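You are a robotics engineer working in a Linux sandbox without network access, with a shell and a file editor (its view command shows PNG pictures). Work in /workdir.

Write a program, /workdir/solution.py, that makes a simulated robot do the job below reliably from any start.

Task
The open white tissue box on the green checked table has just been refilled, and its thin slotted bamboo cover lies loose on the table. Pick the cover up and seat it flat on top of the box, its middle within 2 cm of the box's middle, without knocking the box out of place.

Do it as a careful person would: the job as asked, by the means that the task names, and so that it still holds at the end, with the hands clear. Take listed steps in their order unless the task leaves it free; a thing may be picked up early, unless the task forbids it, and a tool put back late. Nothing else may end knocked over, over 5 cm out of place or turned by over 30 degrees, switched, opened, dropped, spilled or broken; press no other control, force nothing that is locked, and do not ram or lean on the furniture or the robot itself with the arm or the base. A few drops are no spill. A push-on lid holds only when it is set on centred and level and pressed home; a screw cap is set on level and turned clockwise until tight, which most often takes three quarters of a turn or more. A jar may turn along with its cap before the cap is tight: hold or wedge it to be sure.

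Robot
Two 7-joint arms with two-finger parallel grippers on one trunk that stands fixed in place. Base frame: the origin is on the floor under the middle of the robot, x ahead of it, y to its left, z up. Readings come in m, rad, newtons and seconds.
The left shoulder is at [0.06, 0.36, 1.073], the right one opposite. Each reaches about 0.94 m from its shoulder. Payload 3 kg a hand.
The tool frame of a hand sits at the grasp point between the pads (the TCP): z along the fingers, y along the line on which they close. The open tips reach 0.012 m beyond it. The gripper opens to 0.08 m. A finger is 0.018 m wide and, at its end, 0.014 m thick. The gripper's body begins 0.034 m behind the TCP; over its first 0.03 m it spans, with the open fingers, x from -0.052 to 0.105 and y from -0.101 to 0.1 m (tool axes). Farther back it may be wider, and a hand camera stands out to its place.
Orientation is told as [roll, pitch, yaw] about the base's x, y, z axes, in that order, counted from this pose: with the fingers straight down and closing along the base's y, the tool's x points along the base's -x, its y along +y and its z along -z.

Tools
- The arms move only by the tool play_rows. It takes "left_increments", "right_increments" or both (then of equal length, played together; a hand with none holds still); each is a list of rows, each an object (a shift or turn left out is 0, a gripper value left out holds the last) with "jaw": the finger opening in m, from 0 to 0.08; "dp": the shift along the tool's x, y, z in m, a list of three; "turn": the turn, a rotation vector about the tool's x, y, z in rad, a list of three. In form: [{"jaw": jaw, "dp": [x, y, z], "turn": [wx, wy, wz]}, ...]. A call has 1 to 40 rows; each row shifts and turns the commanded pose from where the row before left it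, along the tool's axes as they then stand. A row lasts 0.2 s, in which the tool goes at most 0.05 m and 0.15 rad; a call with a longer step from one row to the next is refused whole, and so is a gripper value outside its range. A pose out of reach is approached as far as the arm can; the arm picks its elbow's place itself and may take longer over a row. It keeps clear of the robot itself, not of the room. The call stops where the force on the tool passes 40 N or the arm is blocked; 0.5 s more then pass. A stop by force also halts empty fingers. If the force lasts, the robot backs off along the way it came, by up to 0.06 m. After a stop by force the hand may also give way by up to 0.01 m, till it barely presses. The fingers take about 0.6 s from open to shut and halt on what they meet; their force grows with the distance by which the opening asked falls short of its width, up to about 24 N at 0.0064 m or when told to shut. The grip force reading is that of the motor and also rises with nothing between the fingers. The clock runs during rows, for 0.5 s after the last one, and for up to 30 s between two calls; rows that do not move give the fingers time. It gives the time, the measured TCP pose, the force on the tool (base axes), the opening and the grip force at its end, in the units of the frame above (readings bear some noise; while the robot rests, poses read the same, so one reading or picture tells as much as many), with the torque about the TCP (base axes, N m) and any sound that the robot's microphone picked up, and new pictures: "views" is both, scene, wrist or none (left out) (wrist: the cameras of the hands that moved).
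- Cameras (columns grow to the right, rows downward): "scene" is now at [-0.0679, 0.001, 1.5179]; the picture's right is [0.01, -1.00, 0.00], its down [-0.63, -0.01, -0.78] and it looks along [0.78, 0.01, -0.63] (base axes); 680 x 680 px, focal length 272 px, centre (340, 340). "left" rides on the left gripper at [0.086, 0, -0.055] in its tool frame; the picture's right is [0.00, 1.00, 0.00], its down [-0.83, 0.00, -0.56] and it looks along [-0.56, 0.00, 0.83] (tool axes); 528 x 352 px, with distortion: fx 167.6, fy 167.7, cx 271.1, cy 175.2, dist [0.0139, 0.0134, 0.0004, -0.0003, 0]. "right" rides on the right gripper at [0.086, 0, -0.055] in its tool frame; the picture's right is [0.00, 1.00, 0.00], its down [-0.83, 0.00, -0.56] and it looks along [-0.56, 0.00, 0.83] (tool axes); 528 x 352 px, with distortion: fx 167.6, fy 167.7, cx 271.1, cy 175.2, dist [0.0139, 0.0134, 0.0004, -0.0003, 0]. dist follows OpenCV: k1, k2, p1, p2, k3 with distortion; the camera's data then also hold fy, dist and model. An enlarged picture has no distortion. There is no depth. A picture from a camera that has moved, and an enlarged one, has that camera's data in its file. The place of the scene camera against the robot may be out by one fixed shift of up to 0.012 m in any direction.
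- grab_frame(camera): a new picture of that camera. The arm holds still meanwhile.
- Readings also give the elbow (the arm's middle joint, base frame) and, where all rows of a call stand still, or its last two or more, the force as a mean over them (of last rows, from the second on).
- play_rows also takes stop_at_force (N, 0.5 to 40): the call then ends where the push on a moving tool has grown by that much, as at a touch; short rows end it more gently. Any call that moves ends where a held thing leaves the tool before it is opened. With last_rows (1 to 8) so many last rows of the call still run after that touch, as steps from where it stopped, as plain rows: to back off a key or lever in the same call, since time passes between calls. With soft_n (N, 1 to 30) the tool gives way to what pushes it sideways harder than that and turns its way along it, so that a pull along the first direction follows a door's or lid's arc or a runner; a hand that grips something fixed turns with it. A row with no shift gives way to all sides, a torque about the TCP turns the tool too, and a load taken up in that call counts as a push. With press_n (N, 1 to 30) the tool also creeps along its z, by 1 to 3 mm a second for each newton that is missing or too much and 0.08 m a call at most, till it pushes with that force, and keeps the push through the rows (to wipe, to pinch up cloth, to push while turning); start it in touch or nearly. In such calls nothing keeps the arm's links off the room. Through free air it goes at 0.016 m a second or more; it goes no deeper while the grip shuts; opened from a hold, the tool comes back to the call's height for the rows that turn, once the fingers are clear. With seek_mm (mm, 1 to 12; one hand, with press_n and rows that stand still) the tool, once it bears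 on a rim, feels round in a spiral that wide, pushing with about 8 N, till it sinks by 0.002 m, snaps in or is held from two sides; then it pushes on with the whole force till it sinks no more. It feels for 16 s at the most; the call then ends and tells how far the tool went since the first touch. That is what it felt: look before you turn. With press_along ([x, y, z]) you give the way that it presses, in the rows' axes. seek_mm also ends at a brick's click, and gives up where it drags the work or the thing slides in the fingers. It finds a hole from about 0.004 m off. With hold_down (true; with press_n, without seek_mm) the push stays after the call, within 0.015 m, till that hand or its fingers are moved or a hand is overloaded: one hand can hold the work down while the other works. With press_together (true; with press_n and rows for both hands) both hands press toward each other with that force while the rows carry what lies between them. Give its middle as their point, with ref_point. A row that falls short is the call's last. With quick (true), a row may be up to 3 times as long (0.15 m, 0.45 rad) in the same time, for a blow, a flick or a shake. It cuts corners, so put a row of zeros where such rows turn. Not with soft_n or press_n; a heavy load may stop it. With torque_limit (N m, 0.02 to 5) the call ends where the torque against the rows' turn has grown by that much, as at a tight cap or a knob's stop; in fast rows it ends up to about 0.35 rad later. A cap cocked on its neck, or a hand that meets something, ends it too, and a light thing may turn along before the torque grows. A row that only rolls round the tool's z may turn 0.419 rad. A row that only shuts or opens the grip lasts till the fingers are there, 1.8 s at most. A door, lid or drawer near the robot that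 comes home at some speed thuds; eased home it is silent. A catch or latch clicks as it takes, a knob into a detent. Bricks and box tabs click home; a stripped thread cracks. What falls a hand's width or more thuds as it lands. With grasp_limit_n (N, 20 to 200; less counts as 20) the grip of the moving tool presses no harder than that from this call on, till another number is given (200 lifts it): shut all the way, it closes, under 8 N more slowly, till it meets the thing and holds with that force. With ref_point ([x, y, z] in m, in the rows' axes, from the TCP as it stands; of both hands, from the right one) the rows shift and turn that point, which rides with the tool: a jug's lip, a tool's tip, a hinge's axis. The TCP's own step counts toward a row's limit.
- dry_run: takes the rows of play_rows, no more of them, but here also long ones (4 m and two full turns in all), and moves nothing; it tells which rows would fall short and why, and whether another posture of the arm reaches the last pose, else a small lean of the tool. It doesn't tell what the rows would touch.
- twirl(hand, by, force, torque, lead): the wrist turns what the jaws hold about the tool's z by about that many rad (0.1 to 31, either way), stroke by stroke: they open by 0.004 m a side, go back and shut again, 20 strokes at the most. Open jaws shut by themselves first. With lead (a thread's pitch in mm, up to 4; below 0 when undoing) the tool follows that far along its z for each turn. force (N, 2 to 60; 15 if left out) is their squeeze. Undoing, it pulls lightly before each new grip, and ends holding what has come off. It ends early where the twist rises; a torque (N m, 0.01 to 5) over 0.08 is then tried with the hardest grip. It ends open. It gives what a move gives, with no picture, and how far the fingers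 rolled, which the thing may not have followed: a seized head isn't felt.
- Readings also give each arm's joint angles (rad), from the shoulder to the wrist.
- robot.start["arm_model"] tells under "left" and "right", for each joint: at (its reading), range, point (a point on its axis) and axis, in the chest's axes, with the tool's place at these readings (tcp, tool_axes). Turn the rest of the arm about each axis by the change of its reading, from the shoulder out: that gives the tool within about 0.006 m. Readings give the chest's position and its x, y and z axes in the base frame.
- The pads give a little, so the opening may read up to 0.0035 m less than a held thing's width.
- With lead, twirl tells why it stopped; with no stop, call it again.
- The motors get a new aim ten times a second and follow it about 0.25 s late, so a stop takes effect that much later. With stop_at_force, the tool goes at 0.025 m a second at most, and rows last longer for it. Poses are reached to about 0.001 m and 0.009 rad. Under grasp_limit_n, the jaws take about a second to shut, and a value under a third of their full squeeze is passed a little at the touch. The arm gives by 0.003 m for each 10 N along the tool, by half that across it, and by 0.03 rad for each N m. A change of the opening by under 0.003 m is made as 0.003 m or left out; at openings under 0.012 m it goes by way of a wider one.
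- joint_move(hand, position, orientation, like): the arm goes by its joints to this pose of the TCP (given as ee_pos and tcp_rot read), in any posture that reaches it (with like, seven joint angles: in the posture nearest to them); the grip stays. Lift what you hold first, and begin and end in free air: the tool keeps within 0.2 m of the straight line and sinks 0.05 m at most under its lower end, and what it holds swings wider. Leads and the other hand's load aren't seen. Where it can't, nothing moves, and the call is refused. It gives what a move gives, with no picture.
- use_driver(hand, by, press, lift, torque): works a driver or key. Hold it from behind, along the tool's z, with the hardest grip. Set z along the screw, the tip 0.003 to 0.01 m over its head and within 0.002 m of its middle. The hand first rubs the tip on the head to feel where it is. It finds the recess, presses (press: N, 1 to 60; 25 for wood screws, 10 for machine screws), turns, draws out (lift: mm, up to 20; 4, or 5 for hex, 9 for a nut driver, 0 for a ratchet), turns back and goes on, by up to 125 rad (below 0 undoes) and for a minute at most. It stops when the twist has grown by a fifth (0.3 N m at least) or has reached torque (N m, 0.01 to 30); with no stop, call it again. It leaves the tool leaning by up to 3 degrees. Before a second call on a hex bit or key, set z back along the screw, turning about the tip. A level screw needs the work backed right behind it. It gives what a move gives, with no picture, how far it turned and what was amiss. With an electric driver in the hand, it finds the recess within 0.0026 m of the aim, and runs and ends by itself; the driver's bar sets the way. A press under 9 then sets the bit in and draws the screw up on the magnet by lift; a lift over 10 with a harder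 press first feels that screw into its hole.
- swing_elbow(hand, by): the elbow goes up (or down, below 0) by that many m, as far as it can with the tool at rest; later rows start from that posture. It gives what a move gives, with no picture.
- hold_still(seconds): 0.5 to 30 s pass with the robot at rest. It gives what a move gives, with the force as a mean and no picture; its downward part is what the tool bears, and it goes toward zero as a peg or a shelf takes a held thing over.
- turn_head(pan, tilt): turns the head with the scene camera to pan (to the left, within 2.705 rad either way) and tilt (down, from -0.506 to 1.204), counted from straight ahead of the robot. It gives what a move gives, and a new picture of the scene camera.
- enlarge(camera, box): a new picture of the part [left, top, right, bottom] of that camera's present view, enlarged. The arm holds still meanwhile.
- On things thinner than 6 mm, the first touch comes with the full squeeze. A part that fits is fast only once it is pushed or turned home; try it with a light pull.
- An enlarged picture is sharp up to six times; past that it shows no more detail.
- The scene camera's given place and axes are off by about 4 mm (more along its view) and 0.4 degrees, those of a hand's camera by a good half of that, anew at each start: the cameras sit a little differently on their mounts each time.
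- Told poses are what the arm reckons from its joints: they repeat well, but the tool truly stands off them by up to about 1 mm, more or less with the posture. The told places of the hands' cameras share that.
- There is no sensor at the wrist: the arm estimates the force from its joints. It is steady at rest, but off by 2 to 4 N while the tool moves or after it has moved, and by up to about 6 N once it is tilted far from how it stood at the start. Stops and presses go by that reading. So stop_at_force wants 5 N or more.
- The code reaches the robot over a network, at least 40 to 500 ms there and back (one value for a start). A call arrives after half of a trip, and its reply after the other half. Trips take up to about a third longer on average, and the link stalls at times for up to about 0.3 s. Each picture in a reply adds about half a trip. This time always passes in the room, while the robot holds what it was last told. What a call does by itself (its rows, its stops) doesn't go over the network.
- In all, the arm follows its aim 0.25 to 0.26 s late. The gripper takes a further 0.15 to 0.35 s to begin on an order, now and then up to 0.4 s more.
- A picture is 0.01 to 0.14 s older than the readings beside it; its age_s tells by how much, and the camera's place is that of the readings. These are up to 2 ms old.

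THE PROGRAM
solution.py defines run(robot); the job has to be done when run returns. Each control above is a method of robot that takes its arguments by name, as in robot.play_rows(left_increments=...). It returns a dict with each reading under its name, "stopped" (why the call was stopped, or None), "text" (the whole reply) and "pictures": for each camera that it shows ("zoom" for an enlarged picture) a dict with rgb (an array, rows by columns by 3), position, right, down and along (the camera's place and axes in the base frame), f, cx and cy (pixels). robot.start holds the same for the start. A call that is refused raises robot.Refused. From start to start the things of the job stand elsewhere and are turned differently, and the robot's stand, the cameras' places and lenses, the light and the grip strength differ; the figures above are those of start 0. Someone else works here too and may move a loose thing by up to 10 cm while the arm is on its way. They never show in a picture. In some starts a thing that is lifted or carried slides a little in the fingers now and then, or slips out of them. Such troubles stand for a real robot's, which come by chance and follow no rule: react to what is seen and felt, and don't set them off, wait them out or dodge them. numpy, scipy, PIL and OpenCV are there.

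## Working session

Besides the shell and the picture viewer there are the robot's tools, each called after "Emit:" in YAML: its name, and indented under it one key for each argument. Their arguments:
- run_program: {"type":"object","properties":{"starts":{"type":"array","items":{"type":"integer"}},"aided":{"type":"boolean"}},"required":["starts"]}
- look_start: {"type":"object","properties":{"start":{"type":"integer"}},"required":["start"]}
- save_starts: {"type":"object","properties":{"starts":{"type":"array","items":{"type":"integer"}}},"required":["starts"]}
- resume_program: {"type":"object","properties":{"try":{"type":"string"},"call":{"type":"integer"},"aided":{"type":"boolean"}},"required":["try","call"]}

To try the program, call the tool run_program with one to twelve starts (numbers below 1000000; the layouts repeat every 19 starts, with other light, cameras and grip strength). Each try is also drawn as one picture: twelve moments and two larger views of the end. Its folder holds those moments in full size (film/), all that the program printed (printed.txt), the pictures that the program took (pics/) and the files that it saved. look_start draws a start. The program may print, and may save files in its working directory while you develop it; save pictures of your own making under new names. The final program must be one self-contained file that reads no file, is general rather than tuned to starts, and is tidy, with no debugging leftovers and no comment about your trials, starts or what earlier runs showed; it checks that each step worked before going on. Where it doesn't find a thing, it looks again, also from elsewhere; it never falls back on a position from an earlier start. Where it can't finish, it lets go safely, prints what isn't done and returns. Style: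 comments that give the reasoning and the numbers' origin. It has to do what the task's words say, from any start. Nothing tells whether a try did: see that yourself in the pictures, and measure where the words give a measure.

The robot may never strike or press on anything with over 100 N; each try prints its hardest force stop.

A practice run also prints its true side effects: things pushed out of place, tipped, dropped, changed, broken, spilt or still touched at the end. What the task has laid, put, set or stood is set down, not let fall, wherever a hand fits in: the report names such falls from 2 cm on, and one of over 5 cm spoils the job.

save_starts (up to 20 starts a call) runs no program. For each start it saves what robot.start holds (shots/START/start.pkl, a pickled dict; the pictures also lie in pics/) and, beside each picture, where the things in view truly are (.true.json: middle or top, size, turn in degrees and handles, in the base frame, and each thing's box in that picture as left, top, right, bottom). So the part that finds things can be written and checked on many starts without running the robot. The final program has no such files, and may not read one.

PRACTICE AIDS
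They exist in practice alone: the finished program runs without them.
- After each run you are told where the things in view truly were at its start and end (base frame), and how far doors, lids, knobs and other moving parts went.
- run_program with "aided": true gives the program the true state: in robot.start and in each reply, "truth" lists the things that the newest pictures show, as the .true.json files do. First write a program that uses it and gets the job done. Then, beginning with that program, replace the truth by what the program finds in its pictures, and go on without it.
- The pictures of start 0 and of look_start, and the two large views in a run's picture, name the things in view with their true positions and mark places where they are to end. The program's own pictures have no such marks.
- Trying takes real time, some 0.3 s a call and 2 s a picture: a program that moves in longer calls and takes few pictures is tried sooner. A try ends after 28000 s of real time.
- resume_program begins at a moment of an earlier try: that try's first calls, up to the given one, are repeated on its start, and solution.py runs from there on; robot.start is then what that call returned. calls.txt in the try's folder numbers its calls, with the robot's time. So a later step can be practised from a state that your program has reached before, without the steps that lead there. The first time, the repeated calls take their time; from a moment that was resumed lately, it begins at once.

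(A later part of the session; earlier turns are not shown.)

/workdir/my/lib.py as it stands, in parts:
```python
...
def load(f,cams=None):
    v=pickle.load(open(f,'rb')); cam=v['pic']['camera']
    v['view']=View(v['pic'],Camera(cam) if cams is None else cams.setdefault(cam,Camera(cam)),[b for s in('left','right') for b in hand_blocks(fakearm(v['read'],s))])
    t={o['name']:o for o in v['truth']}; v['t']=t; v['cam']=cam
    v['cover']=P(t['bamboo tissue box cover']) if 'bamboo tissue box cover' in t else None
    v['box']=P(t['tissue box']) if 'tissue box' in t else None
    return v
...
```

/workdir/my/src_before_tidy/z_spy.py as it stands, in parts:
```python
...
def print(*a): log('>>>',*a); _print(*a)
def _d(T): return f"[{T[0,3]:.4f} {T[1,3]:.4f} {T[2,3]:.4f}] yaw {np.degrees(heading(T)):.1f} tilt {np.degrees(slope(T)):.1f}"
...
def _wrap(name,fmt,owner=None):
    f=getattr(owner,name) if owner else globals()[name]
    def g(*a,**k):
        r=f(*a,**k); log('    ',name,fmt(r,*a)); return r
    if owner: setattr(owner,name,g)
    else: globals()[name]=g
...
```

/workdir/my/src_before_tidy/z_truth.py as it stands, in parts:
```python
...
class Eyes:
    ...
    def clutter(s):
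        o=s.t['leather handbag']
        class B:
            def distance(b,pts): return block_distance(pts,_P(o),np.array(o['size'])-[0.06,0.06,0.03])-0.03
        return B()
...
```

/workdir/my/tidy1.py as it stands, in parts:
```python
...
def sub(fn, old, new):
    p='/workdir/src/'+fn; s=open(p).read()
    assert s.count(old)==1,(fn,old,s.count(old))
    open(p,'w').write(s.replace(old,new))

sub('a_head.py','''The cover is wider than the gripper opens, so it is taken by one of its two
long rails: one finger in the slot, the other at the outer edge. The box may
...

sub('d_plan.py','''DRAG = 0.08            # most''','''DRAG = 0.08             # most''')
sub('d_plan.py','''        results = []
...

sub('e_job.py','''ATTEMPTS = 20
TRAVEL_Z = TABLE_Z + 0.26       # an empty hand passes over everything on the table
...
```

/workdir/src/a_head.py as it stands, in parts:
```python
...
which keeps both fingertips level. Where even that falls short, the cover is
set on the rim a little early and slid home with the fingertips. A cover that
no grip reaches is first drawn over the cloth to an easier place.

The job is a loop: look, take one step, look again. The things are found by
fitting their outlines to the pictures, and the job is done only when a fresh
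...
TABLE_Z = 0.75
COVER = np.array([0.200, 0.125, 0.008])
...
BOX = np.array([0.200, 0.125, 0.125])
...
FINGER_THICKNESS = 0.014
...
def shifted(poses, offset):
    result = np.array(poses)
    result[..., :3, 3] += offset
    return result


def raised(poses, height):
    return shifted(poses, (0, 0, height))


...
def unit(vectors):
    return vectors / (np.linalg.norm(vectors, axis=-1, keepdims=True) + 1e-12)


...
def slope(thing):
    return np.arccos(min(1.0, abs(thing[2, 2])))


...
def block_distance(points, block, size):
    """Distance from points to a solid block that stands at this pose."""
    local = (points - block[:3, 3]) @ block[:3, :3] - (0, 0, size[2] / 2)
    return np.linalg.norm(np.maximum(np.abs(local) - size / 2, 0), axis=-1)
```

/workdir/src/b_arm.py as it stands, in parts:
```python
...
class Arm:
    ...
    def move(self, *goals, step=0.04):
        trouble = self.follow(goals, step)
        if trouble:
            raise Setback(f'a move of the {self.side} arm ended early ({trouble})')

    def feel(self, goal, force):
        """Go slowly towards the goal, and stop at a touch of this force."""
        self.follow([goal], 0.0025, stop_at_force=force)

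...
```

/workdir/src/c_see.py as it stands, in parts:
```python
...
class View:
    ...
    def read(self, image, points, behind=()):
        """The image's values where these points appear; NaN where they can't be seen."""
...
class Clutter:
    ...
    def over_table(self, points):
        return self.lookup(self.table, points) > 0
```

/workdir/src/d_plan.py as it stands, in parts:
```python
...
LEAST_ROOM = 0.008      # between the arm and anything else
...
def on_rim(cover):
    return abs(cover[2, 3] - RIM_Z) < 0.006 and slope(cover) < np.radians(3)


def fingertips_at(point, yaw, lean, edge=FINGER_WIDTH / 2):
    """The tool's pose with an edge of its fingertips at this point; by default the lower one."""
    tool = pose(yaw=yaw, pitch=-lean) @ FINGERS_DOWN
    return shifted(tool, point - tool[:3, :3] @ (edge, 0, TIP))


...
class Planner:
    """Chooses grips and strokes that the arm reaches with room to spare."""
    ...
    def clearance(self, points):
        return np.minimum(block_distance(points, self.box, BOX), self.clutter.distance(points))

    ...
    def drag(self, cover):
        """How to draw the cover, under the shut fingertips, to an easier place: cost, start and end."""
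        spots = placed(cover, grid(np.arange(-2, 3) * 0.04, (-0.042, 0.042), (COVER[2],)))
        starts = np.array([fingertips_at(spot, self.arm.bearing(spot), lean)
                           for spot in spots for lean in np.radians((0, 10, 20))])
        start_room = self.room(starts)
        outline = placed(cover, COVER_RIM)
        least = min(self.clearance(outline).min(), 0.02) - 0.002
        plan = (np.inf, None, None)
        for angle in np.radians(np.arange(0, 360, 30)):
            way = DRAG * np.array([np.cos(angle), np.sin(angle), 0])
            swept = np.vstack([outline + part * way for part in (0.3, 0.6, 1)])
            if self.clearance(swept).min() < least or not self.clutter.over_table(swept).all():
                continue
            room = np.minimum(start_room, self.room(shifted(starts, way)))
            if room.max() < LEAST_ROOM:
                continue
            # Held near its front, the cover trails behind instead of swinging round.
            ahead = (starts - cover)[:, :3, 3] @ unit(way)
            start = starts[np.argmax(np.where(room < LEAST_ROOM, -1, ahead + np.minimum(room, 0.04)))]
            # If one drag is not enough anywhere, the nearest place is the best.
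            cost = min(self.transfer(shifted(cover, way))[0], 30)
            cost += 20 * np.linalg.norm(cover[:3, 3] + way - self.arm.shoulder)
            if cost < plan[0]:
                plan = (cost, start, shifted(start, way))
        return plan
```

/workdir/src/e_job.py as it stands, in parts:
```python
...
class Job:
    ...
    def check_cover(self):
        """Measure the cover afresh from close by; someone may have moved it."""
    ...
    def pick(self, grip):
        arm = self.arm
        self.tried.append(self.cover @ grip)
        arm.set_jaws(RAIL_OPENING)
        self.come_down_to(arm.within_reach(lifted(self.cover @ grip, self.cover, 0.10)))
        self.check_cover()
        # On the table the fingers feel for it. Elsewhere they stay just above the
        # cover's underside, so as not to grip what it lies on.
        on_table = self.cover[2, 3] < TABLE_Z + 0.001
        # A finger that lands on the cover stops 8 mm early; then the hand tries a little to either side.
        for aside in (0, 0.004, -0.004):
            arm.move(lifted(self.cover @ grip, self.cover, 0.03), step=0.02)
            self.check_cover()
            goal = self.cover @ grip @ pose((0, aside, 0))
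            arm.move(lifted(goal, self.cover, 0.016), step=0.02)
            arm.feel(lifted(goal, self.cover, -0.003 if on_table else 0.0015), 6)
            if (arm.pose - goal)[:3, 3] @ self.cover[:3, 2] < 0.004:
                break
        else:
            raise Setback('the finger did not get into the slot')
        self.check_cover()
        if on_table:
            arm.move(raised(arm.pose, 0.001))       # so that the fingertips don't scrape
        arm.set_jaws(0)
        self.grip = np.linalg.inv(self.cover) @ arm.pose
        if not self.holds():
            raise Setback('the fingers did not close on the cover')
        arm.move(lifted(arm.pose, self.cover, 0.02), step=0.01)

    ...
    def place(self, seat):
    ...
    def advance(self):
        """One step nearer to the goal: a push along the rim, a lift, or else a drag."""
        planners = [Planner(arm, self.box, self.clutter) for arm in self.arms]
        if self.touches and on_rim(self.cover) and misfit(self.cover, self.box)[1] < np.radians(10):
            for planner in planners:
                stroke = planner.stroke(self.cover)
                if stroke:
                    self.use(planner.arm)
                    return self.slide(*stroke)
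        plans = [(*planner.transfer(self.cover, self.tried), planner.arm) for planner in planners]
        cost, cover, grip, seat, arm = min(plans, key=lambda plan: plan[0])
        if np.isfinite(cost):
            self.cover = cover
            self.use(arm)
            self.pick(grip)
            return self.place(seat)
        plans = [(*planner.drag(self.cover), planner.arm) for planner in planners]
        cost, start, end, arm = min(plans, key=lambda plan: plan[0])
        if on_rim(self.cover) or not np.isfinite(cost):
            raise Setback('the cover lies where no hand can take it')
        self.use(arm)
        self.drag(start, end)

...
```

Emit:
run_program:
  starts: [2,4,7,11,5,16,9,17]
  aided: true

```text
start 2: the program ran to its end; ended at 233 s after 114 calls; force stops 0; side effects: none; picture: runs/023_start2/film.png
truly, at the start (base frame, m): bamboo tissue box cover middle [0.646, 0.255, 0.754], turned -45.0 degrees; tissue box middle [0.923, -0.079, 0.812], turned -49.0 degrees; leather handbag middle [0.518, 0.489, 0.837], turned 52.0 degrees
truly, at the end (base frame, m): bamboo tissue box cover middle [0.926, -0.078, 0.879], turned 130.0 degrees; tissue box middle [0.924, -0.08, 0.812], turned -50.0 degrees; leather handbag middle [0.518, 0.489, 0.837], turned 52.0 degrees
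truly, parts that move: wipe pack lid turns from 0 (shut) to 150 (open) degrees: -0 at the start, -0 to -0 on the way, -0 at the end; menu cover turns from 0 (shut) to 175 (open) degrees: -0 at the start, -0 to -0 on the way, -0 at the end
Setback: a move of the left arm ended early (stopped in row 4 (left hand): the held thing left the tool; the commanded pose is now the measured one).
Setback: dropped on purpose.
Setback: the cover is no longer where it was.
Setback: the cover is no longer where it was.
Done: the cover lies flat on the box, 5 mm off its middle.

start 4: the program ran to its end; ended at 238 s after 122 calls; force stops 0; side effects: tissues1 cover was dropped, not set down; bamboo tissue box cover was let fall 10 cm into its place; picture: runs/023_start4/film.png
truly, at the start (base frame, m): bamboo tissue box cover middle [0.838, 0.226, 0.754], turned -45.0 degrees; tissue box middle [0.724, 0.122, 0.812], turned -36.0 degrees; leather handbag middle [0.518, 0.489, 0.837], turned 52.0 degrees; menu cover middle [0.766, 0.659, 0.774], turned to -0.0 degrees (shut 0.0, open 175.0); menu book middle [0.762, 0.657, 0.762], turned -60.0 degrees
truly, at the end (base frame, m): bamboo tissue box cover middle [0.803, 0.148, 0.812], turned -36.0 degrees; tissue box middle [0.724, 0.122, 0.812], turned -36.0 degrees; wipe pack lid middle [1.071, 0.059, 0.797], turned to -0.0 degrees (shut 0.0, open 150.0); wet wipe pack middle [1.071, 0.06, 0.772], turned 31.0 degrees
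truly, parts that move: menu cover turns from 0 (shut) to 175 (open) degrees: -0 at the start, -0 to -0 on the way, -0 at the end; wipe pack lid turns from 0 (shut) to 150 (open) degrees: -0 at the start, -0 to -0 on the way, -0 at the end
Setback: a move of the left arm ended early (stopped in row 9 (left hand): the held thing left the tool; the commanded pose is now the measured one).
Setback: a move of the left arm ended early (stopped in row 5 (left hand): the held thing left the tool; the commanded pose is now the measured one).
Setback: a move of the left arm ended early (stopped in row 4 (left hand): the held thing left the tool; the commanded pose is now the measured one).
Setback: dropped on purpose.
Setback: the cover is no longer where it was.
Setback: the cover is no longer where it was.
Not done: the cover is not seated on the box.

start 7: the program ran to its end; ended at 125 s after 72 calls; force stops 0; side effects: none; picture: runs/023_start7/film.png
truly, at the start (base frame, m): bamboo tissue box cover middle [0.846, 0.212, 0.754], turned -45.0 degrees; tissue box middle [0.747, 0.089, 0.812], turned 144.0 degrees; leather handbag middle [0.483, 0.525, 0.837], turned 52.0 degrees
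truly, at the end (base frame, m): 
truly, parts that move: wipe pack lid turns from 0 (shut) to 150 (open) degrees: -0 at the start, -0 to -0 on the way, -0 at the end; menu cover turns from 0 (shut) to 175 (open) degrees: -0 at the start, -0 to -0 on the way, -0 at the end
Setback: the cover is no longer where it was.
Setback: dropped on purpose.
Done: the cover lies flat on the box, 1 mm off its middle.

start 11: the program ran to its end; ended at 229 s after 115 calls; force stops 0; side effects: tissues1 cover was dropped, not set down; bamboo tissue box cover was let fall 6 cm into its place; picture: runs/023_start11/film.png
truly, at the start (base frame, m): bamboo tissue box cover middle [0.894, 0.201, 0.754], turned -45.0 degrees; tissue box middle [0.839, -0.01, 0.812], turned -45.0 degrees; leather handbag middle [0.518, 0.489, 0.837], turned 52.0 degrees
truly, at the end (base frame, m): bamboo tissue box cover middle [0.869, 0.093, 0.813], turned -39.0 degrees; tissue box middle [0.838, -0.01, 0.812], turned -45.0 degrees; wipe pack lid middle [1.078, 0.062, 0.797], turned to -0.0 degrees (shut 0.0, open 150.0); wet wipe pack middle [1.078, 0.063, 0.772], turned 33.0 degrees; mobile phone middle [1.175, 0.207, 0.755], turned -77.0 degrees
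truly, parts that move: wipe pack lid turns from 0 (shut) to 150 (open) degrees: -0 at the start, -0 to -0 on the way, -0 at the end; menu cover turns from 0 (shut) to 175 (open) degrees: -0 at the start, -0 to -0 on the way, -0 at the end
Setback: a move of the left arm ended early (stopped in row 4 (left hand): the held thing left the tool; the commanded pose is now the measured one).
Setback: a move of the left arm ended early (stopped in row 5 (left hand): the held thing left the tool; the commanded pose is now the measured one).
Setback: a move of the left arm ended early (stopped in row 5 (left hand): the held thing left the tool; the commanded pose is now the measured one).
Setback: a move of the left arm ended early (stopped in row 5 (left hand): the held thing left the tool; the commanded pose is now the measured one).
Setback: dropped on purpose.
Setback: a move of the left arm ended early (it fell short of its goal).
Setback: a move of the left arm ended early (it fell short of its goal).
Not done: the cover is not seated on the box.

start 5: the program ran to its end; ended at 134 s after 75 calls; force stops 0; side effects: none; picture: runs/023_start5/film.png
truly, at the start (base frame, m): bamboo tissue box cover middle [0.675, 0.298, 0.754], turned -45.0 degrees; tissue box middle [0.774, 0.059, 0.812], turned 127.0 degrees; leather handbag middle [0.483, 0.524, 0.837], turned 52.0 degrees
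truly, at the end (base frame, m): bamboo tissue box cover middle [0.774, 0.056, 0.879], turned -53.0 degrees; tissue box middle [0.775, 0.058, 0.812], turned 127.0 degrees
truly, parts that move: wipe pack lid turns from 0 (shut) to 150 (open) degrees: -0 at the start, -0 to -0 on the way, -0 at the end; menu cover turns from 0 (shut) to 175 (open) degrees: -0 at the start, -0 to -0 on the way, -0 at the end
Setback: dropped on purpose.
Setback: a move of the left arm ended early (stopped in row 5 (left hand): the held thing left the tool; the commanded pose is now the measured one).
Done: the cover lies flat on the box, 2 mm off its middle.

start 16: the program ran to its end; ended at 98 s after 57 calls; force stops 0; side effects: none; picture: runs/023_start16/film.png
truly, at the start (base frame, m): bamboo tissue box cover middle [0.697, 0.27, 0.754], turned -45.0 degrees; tissue box middle [0.878, 0.094, 0.812], turned 36.0 degrees; leather handbag middle [0.554, 0.454, 0.837], turned 52.0 degrees
truly, at the end (base frame, m): bamboo tissue box cover middle [0.877, 0.096, 0.879], turned -144.0 degrees; tissue box middle [0.878, 0.094, 0.812], turned 36.0 degrees
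truly, parts that move: wipe pack lid turns from 0 (shut) to 150 (open) degrees: -0 at the start, -0 to -0 on the way, -0 at the end; menu cover turns from 0 (shut) to 175 (open) degrees: -0 at the start, -0 to -0 on the way, -0 at the end
Setback: dropped on purpose.
Done: the cover lies flat on the box, 1 mm off its middle.

start 9: the program ran to its end; ended at 194 s after 97 calls; force stops 0; side effects: none; picture: runs/023_start9/film.png
truly, at the start (base frame, m): bamboo tissue box cover middle [0.754, 0.293, 0.754], turned -45.0 degrees; tissue box middle [0.844, 0.005, 0.812], turned -43.0 degrees; leather handbag middle [0.518, 0.489, 0.837], turned 52.0 degrees
truly, at the end (base frame, m): bamboo tissue box cover middle [0.847, 0.006, 0.879], turned 137.0 degrees; tissue box middle [0.844, 0.004, 0.812], turned -43.0 degrees
truly, parts that move: wipe pack lid turns from 0 (shut) to 150 (open) degrees: -0 at the start, -0 to -0 on the way, -0 at the end; menu cover turns from 0 (shut) to 175 (open) degrees: -0 at the start, -0 to -0 on the way, -0 at the end
Setback: dropped on purpose.
Setback: a move of the left arm ended early (stopped in row 3 (left hand): the held thing left the tool; the commanded pose is now the measured one).
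Setback: a move of the left arm ended early (stopped in row 5 (left hand): the held thing left the tool; the commanded pose is now the measured one).
Done: the cover lies flat on the box, 3 mm off its middle.

start 17: the program ran to its end; ended at 106 s after 56 calls; force stops 0; side effects: none; picture: runs/023_start17/film.png
truly, at the start (base frame, m): bamboo tissue box cover middle [0.646, 0.168, 0.754], turned -45.0 degrees; tissue box middle [0.868, 0.001, 0.812], turned 145.0 degrees; leather handbag middle [0.518, 0.489, 0.837], turned 52.0 degrees
truly, at the end (base frame, m): bamboo tissue box cover middle [0.871, 0.001, 0.879], turned -36.0 degrees; tissue box middle [0.869, 0.001, 0.812], turned 144.0 degrees
truly, parts that move: wipe pack lid turns from 0 (shut) to 150 (open) degrees: -0 at the start, -0 to -0 on the way, -0 at the end
Setback: dropped on purpose.
Done: the cover lies flat on the box, 1 mm off its middle.
```

```bash
cd /workdir && for s in 4 11; do echo "=== $s"; grep -A80 DROP runs/023_start$s/log.txt | cut -c1-230; done; ls runs/023_start4 runs/023_start4/pics | head -80; tail -5 runs/023_start7/log.txt
```

```text
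=== 4
DROP at 0.02054356435529067 [0.7855 0.1783 0.9133] yaw -41.8 tilt 0.4 in box frame [-0.016 -0.083  0.163] 5.407883185314504
     set_jaws 0.0560 -> 0.0558
>>> Setback: dropped on purpose.
  v27 call 90 t=154.3 survey scene [('cover', [0.803, 0.148, 0.812], -36.0, 90), ('e box', [0.724, 0.122, 0.812], -36.0, 0)]
     track [0.7234 0.1366 0.7500] yaw 144.3 tilt 0.0 0.90
     find_things box [0.7234 0.1365 0.7500] yaw 144.2 tilt 0.0 0.91 cover [1.0561 0.1987 0.7500] yaw 36.4 tilt 0.0 0.24
  v28 call 92 t=158.6 survey left [('cover', [0.803, 0.148, 0.812], -36.0, 90), ('e box', [0.724, 0.122, 0.812], -36.0, 0)]
  v29 call 94 t=160.9 survey left [('cover', [0.803, 0.148, 0.812], -36.0, 90), ('e box', [0.724, 0.122, 0.812], -36.0, 0)]
     track [0.8214 0.1828 0.8655] yaw 145.1 tilt 12.6 0.10
     track [0.7229 0.1206 0.7500] yaw 143.9 tilt 0.0 0.98
     find_things box [0.7229 0.1206 0.7500] yaw 143.9 tilt 0.0 0.98 cover [1.0075 -0.5945 0.8557] yaw 156.7 tilt 67.1 0.27
  v30 call 96 t=168.4 survey left [('cover', [0.803, 0.148, 0.812], -36.0, 90), ('e box', [0.724, 0.122, 0.812], -36.0, 0)]
  v31 call 98 t=170.6 survey left [('cover', [0.803, 0.148, 0.812], -36.0, 90), ('e box', [0.724, 0.122, 0.812], -36.0, 0)]
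     track [0.5815 0.6059 0.7505] yaw 67.8 tilt 0.9 0.32
     track [0.7230 0.1206 0.7500] yaw 143.8 tilt 0.0 0.97
     find_things box [0.7230 0.1206 0.7500] yaw 143.8 tilt 0.0 0.97 cover [0.5825 0.6055 0.7500] yaw 66.7 tilt 0.0 0.30
  v32 call 100 t=181.4 survey left [('cover', [0.803, 0.148, 0.812], -36.0, 90), ('e box', [0.724, 0.122, 0.812], -36.0, 0)]
  v33 call 102 t=183.6 survey left [('cover', [0.803, 0.148, 0.812], -36.0, 90), ('e box', [0.724, 0.122, 0.812], -36.0, 0)]
     track [0.5814 0.6055 0.7506] yaw 67.7 tilt 0.9 0.32
     track [0.7227 0.1205 0.7500] yaw 143.6 tilt 0.0 0.96
     find_things box [0.7227 0.1205 0.7500] yaw 143.6 tilt 0.0 0.96 cover [0.8009 0.1438 0.8137] yaw 16.1 tilt 89.8 0.95
     transfer left none
     transfer right none
     transfer left none
     transfer left none
     transfer left none
     transfer left none
     transfer left none
     drag left cost 45.2 [0.7503 0.1956 0.8681] yaw -13.4 tilt 0.0 -> [0.7103 0.2649 0.8681] yaw -13.4 tilt 0.0
     drag right none
     set_jaws 0.0000 -> 0.0
  v34 call 105 t=203.9 check_cover left [('cover', [0.803, 0.148, 0.812], -36.0, 90), ('e box', [0.724, 0.122, 0.812], -36.0, 0)]
     track [0.7995 0.1438 0.8129] yaw -47.3 tilt 89.0 0.28
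>>> Setback: the cover is no longer where it was.
  v35 call 108 t=209.1 survey scene [('cover', [0.803, 0.148, 0.812], -36.0, 90), ('e box', [0.724, 0.122, 0.812], -36.0, 0)]
     track [0.7235 0.1366 0.7500] yaw 144.3 tilt 0.0 0.91
     find_things box [0.7235 0.1366 0.7500] yaw 144.3 tilt 0.0 0.91 cover [0.9391 0.1201 0.7500] yaw 31.7 tilt 0.0 0.53
  v36 call 110 t=213.4 survey left [('cover', [0.803, 0.148, 0.812], -36.0, 90), ('e box', [0.724, 0.122, 0.812], -36.0, 0)]
  v37 call 112 t=215.9 survey left [('cover', [0.803, 0.148, 0.812], -36.0, 90), ('e box', [0.724, 0.122, 0.812], -36.0, 0)]
     track [0.7661 0.1026 0.7501] yaw 144.0 tilt 0.1 0.72
     track [0.7235 0.1209 0.7500] yaw 143.9 tilt 0.0 0.97
     find_things box [0.7235 0.1209 0.7500] yaw 143.9 tilt 0.0 0.97 cover [0.8012 0.1438 0.8123] yaw 59.4 tilt 90.0 0.98
     transfer left none
     transfer right none
     transfer left none
     transfer left none
     transfer left none
     transfer left none
     transfer left none
     transfer left none
     drag left cost 45.3 [0.7504 0.1960 0.8660] yaw -13.4 tilt 0.0 -> [0.7104 0.2653 0.8660] yaw -13.4 tilt 0.0
     drag right none
     set_jaws 0.0000 -> 0.0
  v38 call 115 t=225.9 check_cover left [('cover', [0.803, 0.148, 0.812], -36.0, 90), ('e box', [0.724, 0.122, 0.812], -36.0, 0)]
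     track [0.8128 0.1408 0.8135] yaw 95.2 tilt 84.8 0.33
>>> Setback: the cover is no longer where it was.
  v39 call 118 t=231.0 survey scene [('cover', [0.803, 0.148, 0.812], -36.0, 90), ('e box', [0.724, 0.122, 0.812], -36.0, 0)]
     track [0.7235 0.1366 0.7500] yaw 144.3 tilt 0.0 0.90
     find_things box [0.7235 0.1366 0.7500] yaw 144.3 tilt 0.0 0.90 cover [0.9437 0.1257 0.7500] yaw 29.4 tilt 0.0 0.50
  v40 call 120 t=235.2 survey left [('cover', [0.803, 0.148, 0.812], -36.0, 90), ('e box', [0.724, 0.122, 0.812], -36.0, 0)]
  v41 call 122 t=237.6 survey left [('cover', [0.803, 0.148, 0.812], -36.0, 90), ('e box', [0.724, 0.122, 0.812], -36.0, 0)]
     track [0.7686 0.1041 0.7714] yaw 143.7 tilt 4.4 0.74
     track [0.7237 0.1203 0.7500] yaw 143.9 tilt 0.0 0.97
     find_things box [0.7237 0.1203 0.7500] yaw 143.9 tilt 0.0 0.97 cover [0.8014 0.1433 0.8128] yaw 53.8 tilt 90.0 0.98
>>> Not done: the cover is not seated on the box.
=== 11
DROP at 0.006965610331663423 [0.8678 0.0568 0.9127] yaw -44.3 tilt 0.4 in box frame [ 0.028 -0.069  0.163] 0.6339783258498533
     set_jaws 0.0560 -> 0.0564
>>> Setback: dropped on purpose.
  v33 call 106 t=206.1 survey scene [('cover', [0.869, 0.094, 0.812], -39.0, 90), ('e box', [0.838, -0.01, 0.812], -45.0, 0)]
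     track [0.8373 -0.0120 0.7500] yaw 134.4 tilt 0.0 0.97
     find_things box [0.8373 -0.0120 0.7500] yaw 134.4 tilt 0.0 0.97 cover [0.9067 0.1039 0.7500] yaw 2.5 tilt 0.0 0.36
  v34 call 108 t=211.5 survey left [('cover', [0.869, 0.094, 0.812], -39.0, 90), ('e box', [0.838, -0.01, 0.812], -45.0, 0)]
  v35 call 110 t=213.9 survey left [('cover', [0.869, 0.094, 0.812], -39.0, 90), ('e box', [0.838, -0.01, 0.812], -45.0, 0)]
     track [0.9021 0.1117 0.7505] yaw 140.1 tilt 10.1 0.36
     track [0.8383 -0.0115 0.7500] yaw 135.0 tilt 0.0 1.00
     find_things box [0.8383 -0.0115 0.7500] yaw 135.0 tilt 0.0 1.00 cover [0.8660 0.0891 0.8134] yaw 132.3 tilt 89.5 0.97
     transfer left none
     transfer right none
     transfer left none
     transfer left none
     transfer left none
     drag left cost 46.7 [0.8129 0.1443 0.8698] yaw -16.0 tilt 20.0 -> [0.7729 0.2136 0.8698] yaw -16.0 tilt 20.0
     drag right none
     set_jaws 0.0000 -> 0.0
  v36 call 113 t=224.6 check_cover left [('cover', [0.869, 0.094, 0.812], -39.0, 90), ('e box', [0.838, -0.01, 0.812], -45.0, 0)]
     track [0.8670 0.0892 0.8114] yaw -92.7 tilt 89.8 0.91
>>> Setback: a move of the left arm ended early (it fell short of its goal).
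>>> Setback: a move of the left arm ended early (it fell short of its goal).
>>> Not done: the cover is not seated on the box.
runs/023_start4:
calls.txt
film
film.png
log.txt
pics
printed.txt
solution.py
v01.pkl
v02.pkl
v03.pkl
v04.pkl
v05.pkl
v06.pkl
v07.pkl
v08.pkl
v09.pkl
v10.pkl
v11.pkl
v12.pkl
v13.pkl
v14.pkl
v15.pkl
v16.pkl
v17.pkl
v18.pkl
v19.pkl
v20.pkl
v21.pkl
v22.pkl
v23.pkl
v24.pkl
v25.pkl
v26.pkl
v27.pkl
v28.pkl
v29.pkl
v30.pkl
v31.pkl
v32.pkl
v33.pkl
v34.pkl
v35.pkl
v36.pkl
v37.pkl
v38.pkl
v39.pkl
v40.pkl
v41.pkl

runs/023_start4/pics:
000_left.json
000_left.png
000_right.json
000_right.png
000_scene.json
000_scene.png
003_scene.json
003_scene.png
005_left.json
005_left.png
008_left.json
008_left.png
012_left.json
012_left.png
015_left.json
015_left.png
018_left.json
018_left.png
029_scene.json
029_scene.png
031_left.json
031_left.png
034_left.json
034_left.png
038_left.json
038_left.png
041_left.json
041_left.png
044_left.json
  v23 call 70 t=121.9 survey left []
  v24 call 72 t=124.3 survey left []
     track [0.7491 0.0896 0.7500] yaw 144.6 tilt 0.0 1.00
     find_things box [0.7491 0.0896 0.7500] yaw 144.6 tilt 0.0 1.00 cover [0.7498 0.0886 0.8750] yaw 144.0 tilt 0.0 1.00
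>>> Done: the cover lies flat on the box, 1 mm off its middle.
```

View /workdir/runs/023_start4/film.png

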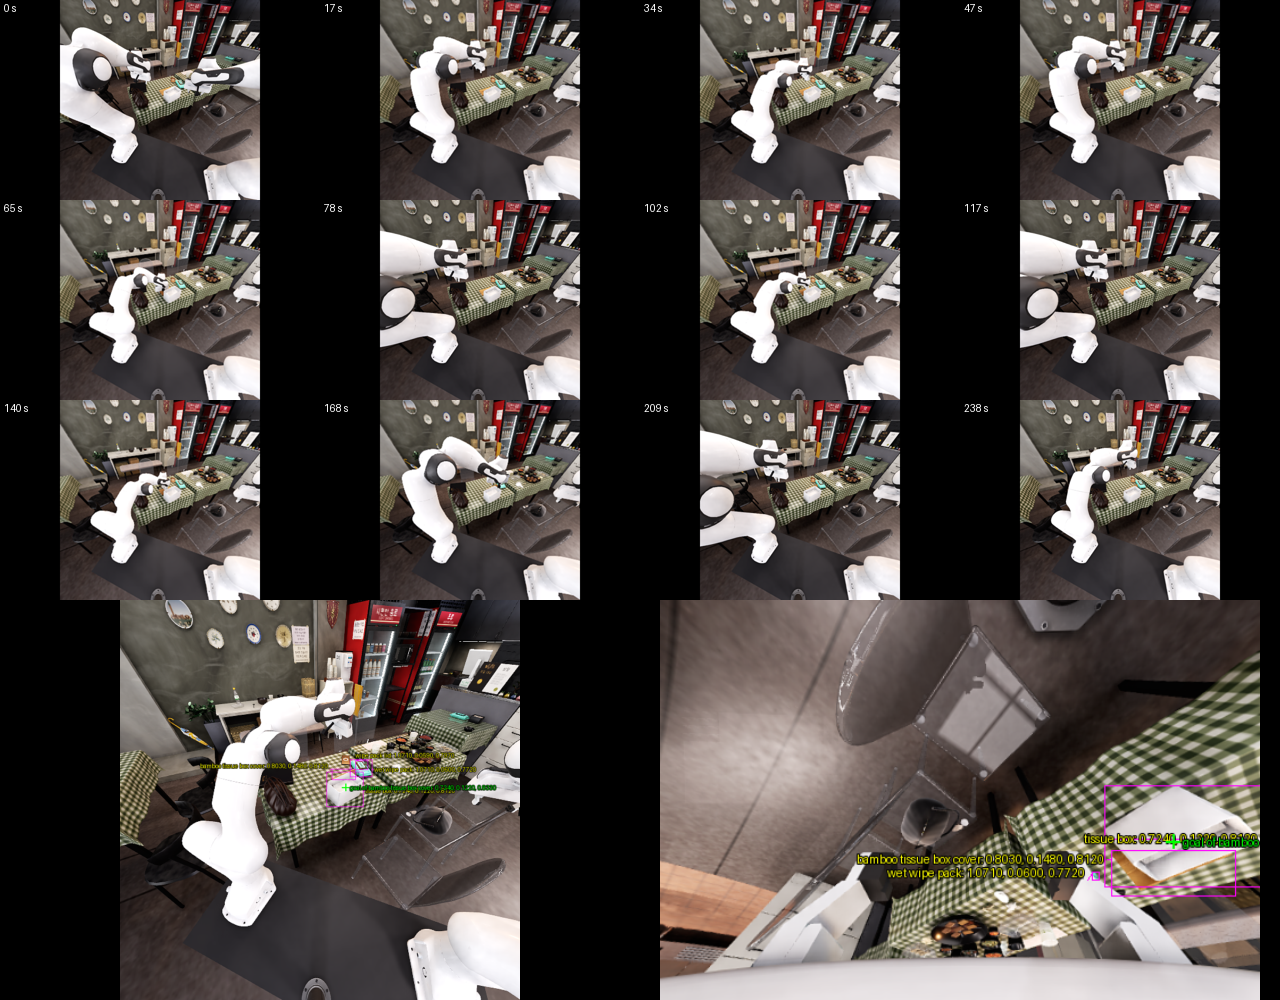

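View /workdir/runs/023_start11/film.png

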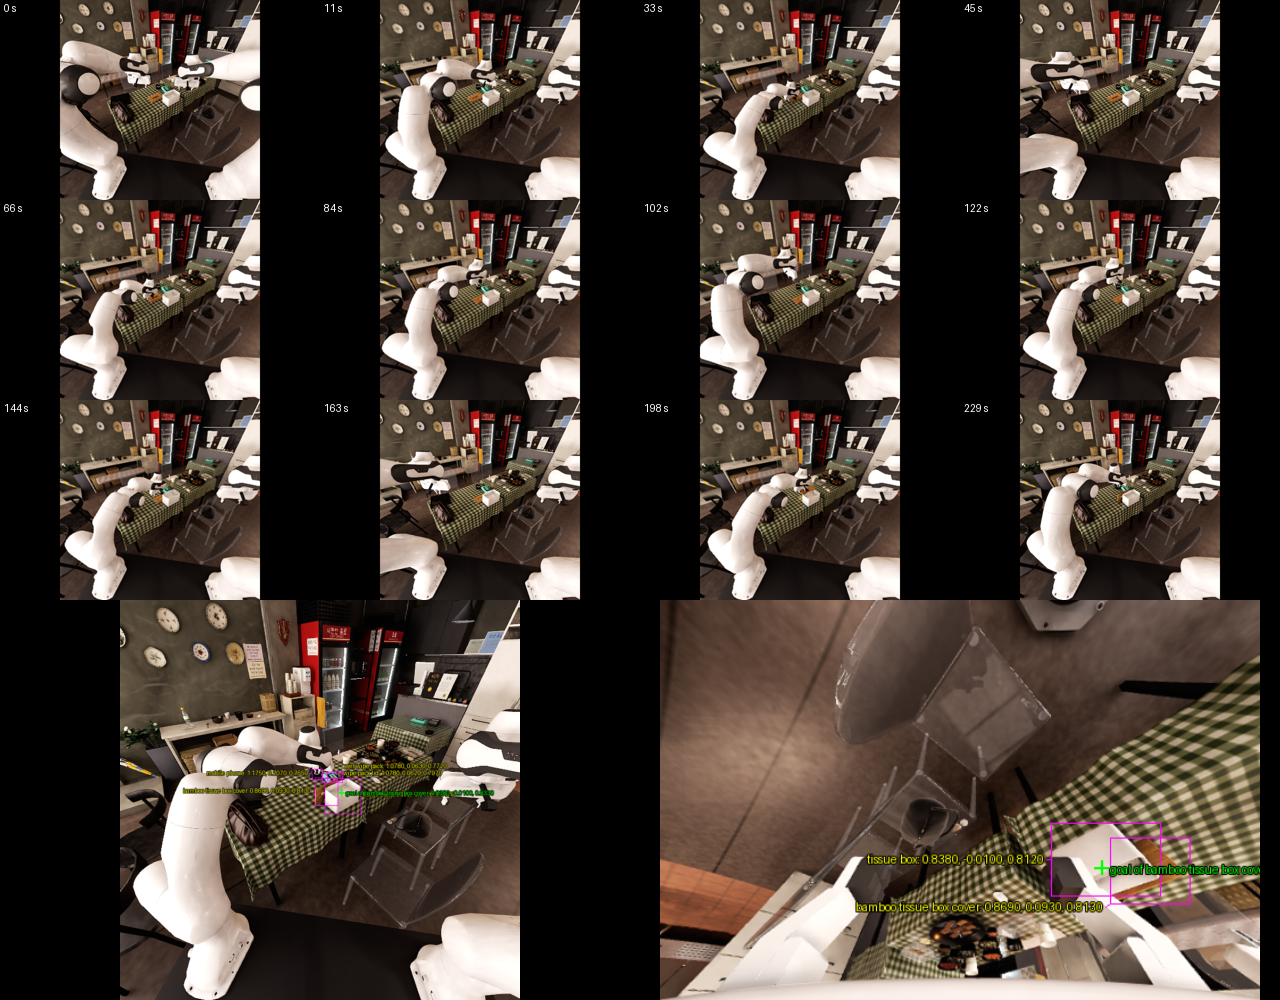

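```bash
cd /workdir && tail -14 runs/023_start11/calls.txt | cut -c1-420; sed -n 80,92p runs/023_start4/calls.txt | cut -c1-250; python3 - <<'EOF'
import pickle,numpy as np
for n in (35,36):
    d=pickle.load(open(f'runs/023_start11/v{n}.pkl','rb')); print({k:v for k,v in d['read'].items() if k.startswith('left')})
d=pickle.load(open('shots/0/start.pkl','rb')); print(d['arm_model']['left']['range'])
EOF
ls my
```

```text
102 199.6 s play_rows
103 201.3 s play_rows
104 205.1 s play_rows
105 206.1 s swing_elbow
106 206.3 s grab_frame
107 211.5 s play_rows
108 211.7 s grab_frame
109 213.9 s play_rows
110 214.1 s grab_frame
111 221.9 s play_rows
112 224.6 s play_rows
113 224.8 s grab_frame
114 226.6 s play_rows
115 228.5 s play_rows
80 138.7 s grab_frame
81 140.3 s play_rows
82 142.1 s play_rows
83 143.7 s play_rows
84 146.1 s play_rows
85 146.2 s grab_frame
86 148.3 s play_rows
87 149.5 s play_rows
88 151.1 s play_rows
89 154.3 s play_rows
90 154.5 s grab_frame
91 158.6 s play_rows
92 158.8 s grab_frame
{'left_ee_pos': [0.8171, 0.186, 1.1018], 'left_tcp_rot': [-0.002, -0.173, -0.74], 'left_contact_force': [-0.5, 0.7, -0.6], 'left_mean force': [-0.96, 1.01, -1.22], 'left_torque': [-0.08, 0.11, 0.01], 'left_width': 0.0564, 'left_grip_force': 0.0, 'left_joint angles': [0.204, 0.707, 0.0, 0.991, 0.093, 1.297, -0.553], 'left_elbow': [0.3219, 0.305, 1.2602], "left joints allow a turn about the tool's z of": [3.316, -2.793]}
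{'left_ee_pos': [0.8132, 0.1442, 0.9095], 'left_tcp_rot': [0.004, -0.345, -0.283], 'left_contact_force': [-2.6, 2.6, -1.9], 'left_mean force': [-2.11, 1.87, -1.89], 'left_torque': [-0.28, -0.21, -0.17], 'left_width': 0.0, 'left_grip_force': 23.8, 'left_joint angles': [0.344, 0.759, -0.079, 1.477, 0.087, 0.562, -0.051], 'left_elbow': [0.3228, 0.2731, 1.2449], "left joints allow a turn about the tool's z of": [4.014, -2.443]}
[[-2.86234, 2.86234], [-1.72788, 1.72788], [-2.86234, 2.86234], [0.10472, 3.03687], [-2.86234, 2.86234], [-0.57596, 3.12414], [-3.64774, 2.07694]]
a.png
b.png
c_see_v1.py
feat.py
ik.py
inhand.py
lefts.png
lib.py
moved.py
o0.txt
o1.txt
plantest.py
reach.py
scenes.png
src_before_tidy
t1.py
t10.py
t2.py
t3.py
t4.py
t5.py
t6.py
t7.py
t8.py
t9.py
tidy1.py
unused.py
util.py
```

```bash
cd /workdir && python3 - <<'EOF'
import pickle,numpy as np
from PIL import Image
ims=[pickle.load(open(f'runs/{r}/v{n:02d}.pkl','rb'))['pic']['rgb'] for r,n in (('022_start14',5),('022_start14',24),('023_start4',33),('023_start4',34),('023_start11',35),('023_start11',36))]
Image.fromarray(np.vstack([np.hstack(ims[i:i+2]) for i in (0,2,4)]).astype('uint8')).save('my/stand.png')
EOF
```

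```text
(no output)
```

View /workdir/my/stand.png

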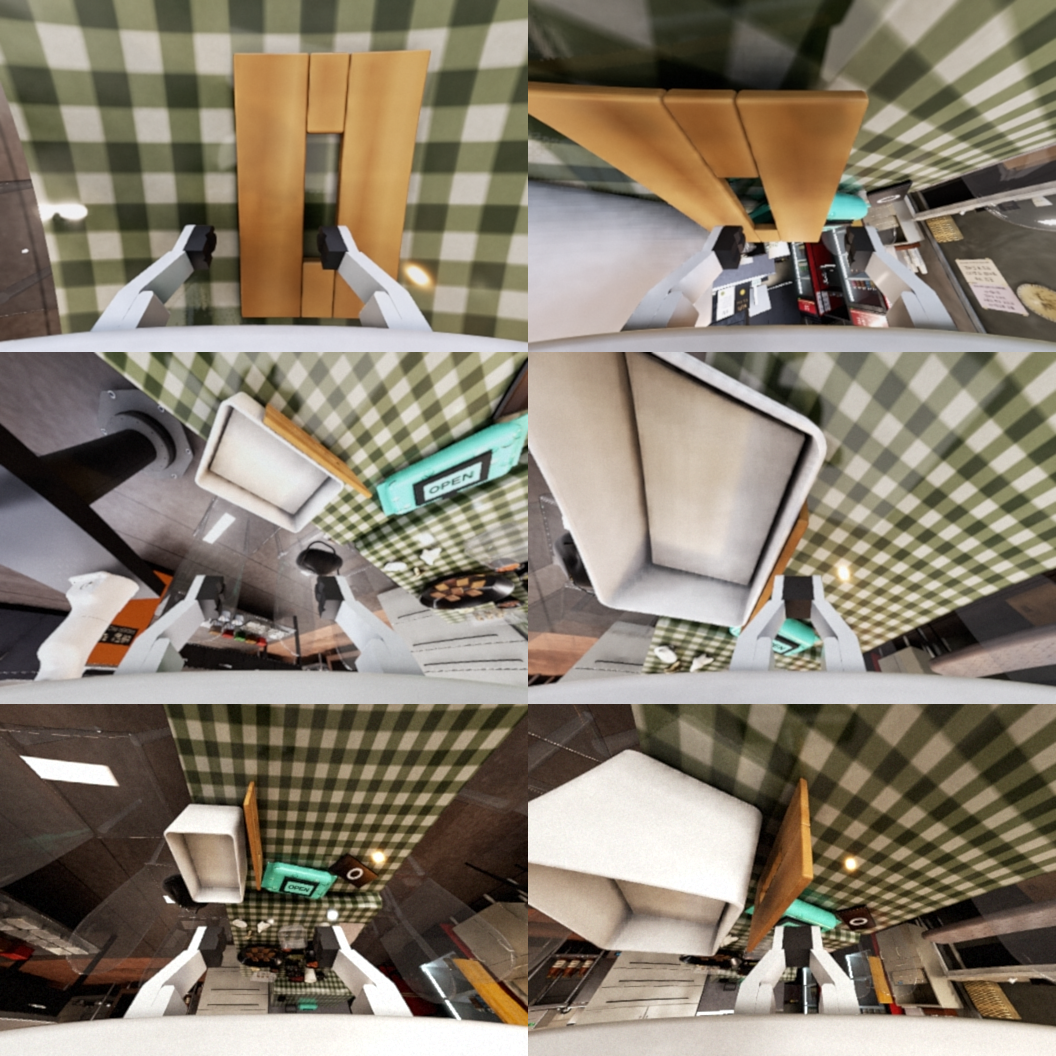

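```bash
cd /workdir && cat > my/tidy2.py <<'EOF'
exec(open('/workdir/my/tidy1.py').read().split("sub('a_head.py'")[0])
sub('d_plan.py','''                plan = (cost, start, shifted(start, way))
        return plan
''','''                plan = (cost, start, shifted(start, way))
        return plan

    def topple(self, cover):
        """How to tip over a cover that stands on edge, like a book on a shelf: cost, start and end."""
        axis = np.argmax(np.abs(cover[2, :2]))
        up, edge = np.sign(cover[2, axis]) * COVER[axis] * cover[:3, axis], cover[:3, 1 - axis]
        middle = cover[:3, 3] + COVER[2] / 2 * cover[:3, 2]
        ways = np.outer((-1, 1), unit(cover[:3, 2] * (1, 1, 0)))
        landings = middle + COVER[axis] / 2 * ways
        space = self.clearance(landings) * self.clutter.over_table(landings)
        out = ways[np.argmax(space)]
        # The fingertips overlap only the outer 6 mm of the top edge, since the rim may be right behind.
        spot = middle + up / 2 + (FINGER_THICKNESS - 0.002) * out
        starts = np.array([fingertips_at(spot + along * edge, np.arctan2(edge[1], edge[0]) + turn, lean)
                           for along in (0, -0.04, 0.04) for turn in (0, np.pi)
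                           for lean in np.radians((0, -15, 15, -30))])
        way = (max(0, -up @ out) + 0.03) * out      # far past the 8 mm on which it stands
        room = np.minimum(self.room(starts), self.room(shifted(starts, way)))
        start = starts[np.argmax(np.minimum(room, 0.02))]
        return -room.max() if min(room.max(), space.max()) > LEAST_ROOM else np.inf, start, shifted(start, way)
''')
sub('d_plan.py','''def fingertips_at(''','''def on_edge(cover):
    return slope(cover) > np.radians(45)


def fingertips_at(''')
sub('e_job.py','''        self.check_cover()
        arm.move(raised(start, 0.008), step=0.02)
        arm.feel(raised(start, -0.006), 6)
''','''        if not on_edge(self.cover):     # from above, a standing cover shows too little to measure
            self.check_cover()
        arm.move(raised(start, 0.02), step=0.02)
        arm.feel(raised(start, -0.006), 6)
''')
sub('e_job.py','''        plans = [(*planner.drag(self.cover), planner.arm) for planner in planners]
        cost, start, end, arm = min(plans, key=lambda plan: plan[0])
        if on_rim(self.cover) or not np.isfinite(cost):
''','''        loosen = Planner.topple if on_edge(self.cover) else Planner.drag
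        plans = [(*loosen(planner, self.cover), planner.arm) for planner in planners]
        cost, start, end, arm = min(plans, key=lambda plan: plan[0])
        # A drag on a cover that lies on or in the box would take the box along.
        over_box = block_distance(self.cover[:3, 3] * (1, 1, 0) + (0, 0, TABLE_Z), self.box, BOX) < 1e-6
        if over_box or not np.isfinite(cost):
''')
sub('a_head.py','''set on the rim a little early and slid home with the fingertips. A cover that
no grip reaches is first drawn over the cloth to an easier place.
''','''set on the rim a little early and slid home with the fingertips. A cover that
no grip reaches is first drawn over the cloth to an easier place, or tipped
over if it has come to stand on edge.
''')
EOF
python3 my/tidy2.py && cat >> src/z_spy.py <<'EOF'
_wrap('topple',lambda r,s,c:s.arm.side+f' cost {r[0]:.3f} '+_d(r[1])+' -> '+_d(r[2]),Planner)
EOF
./build.sh src/z_spy.py; awk 'length > 105 {print FILENAME": "FNR": "length}' src/[a-e]_*.py
```

```text
src/d_plan.py: 195: 111
```

Emit:
resume_program:
  try: "023_start4"
  call: 89
  aided: true

```text
start 4: the program ran to its end; ended at 461 s after 112 calls; force stops 0; side effects: none; picture: runs/024_start4/film.png
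truly, at the start (base frame, m): bamboo tissue box cover middle [0.838, 0.226, 0.754], turned -45.0 degrees; tissue box middle [0.724, 0.122, 0.812], turned -36.0 degrees; leather handbag middle [0.518, 0.489, 0.837], turned 52.0 degrees; menu cover middle [0.766, 0.659, 0.774], turned to -0.0 degrees (shut 0.0, open 175.0); menu book middle [0.762, 0.657, 0.762], turned -60.0 degrees
truly, at the end (base frame, m): bamboo tissue box cover middle [0.724, 0.119, 0.879], turned -36.0 degrees; tissue box middle [0.724, 0.122, 0.812], turned -36.0 degrees
truly, parts that move: menu cover turns from 0 (shut) to 175 (open) degrees: -0 at the start, -0 to -0 on the way, -0 at the end; wipe pack lid turns from 0 (shut) to 150 (open) degrees: -0 at the start, -0 to -0 on the way, -0 at the end
Setback: the cover was not found.
Setback: the cover was not found.
Setback: the cover was not found.
Done: the cover lies flat on the box, 3 mm off its middle.
```

Emit:
resume_program:
  try: "023_start11"
  call: 105
  aided: true

```text
start 11: the program ran to its end; ended at 325 s after 58 calls; force stops 0; side effects: none; picture: runs/025_start11/film.png
truly, at the start (base frame, m): bamboo tissue box cover middle [0.894, 0.201, 0.754], turned -45.0 degrees; tissue box middle [0.839, -0.01, 0.812], turned -45.0 degrees; leather handbag middle [0.518, 0.489, 0.837], turned 52.0 degrees
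truly, at the end (base frame, m): bamboo tissue box cover middle [0.84, -0.011, 0.879], turned -45.0 degrees; tissue box middle [0.838, -0.01, 0.812], turned -45.0 degrees
truly, parts that move: wipe pack lid turns from 0 (shut) to 150 (open) degrees: -0 at the start, -0 to -0 on the way, -0 at the end; menu cover turns from 0 (shut) to 175 (open) degrees: -0 at the start, -0 to -0 on the way, -0 at the end
Done: the cover lies flat on the box, 2 mm off its middle.
```

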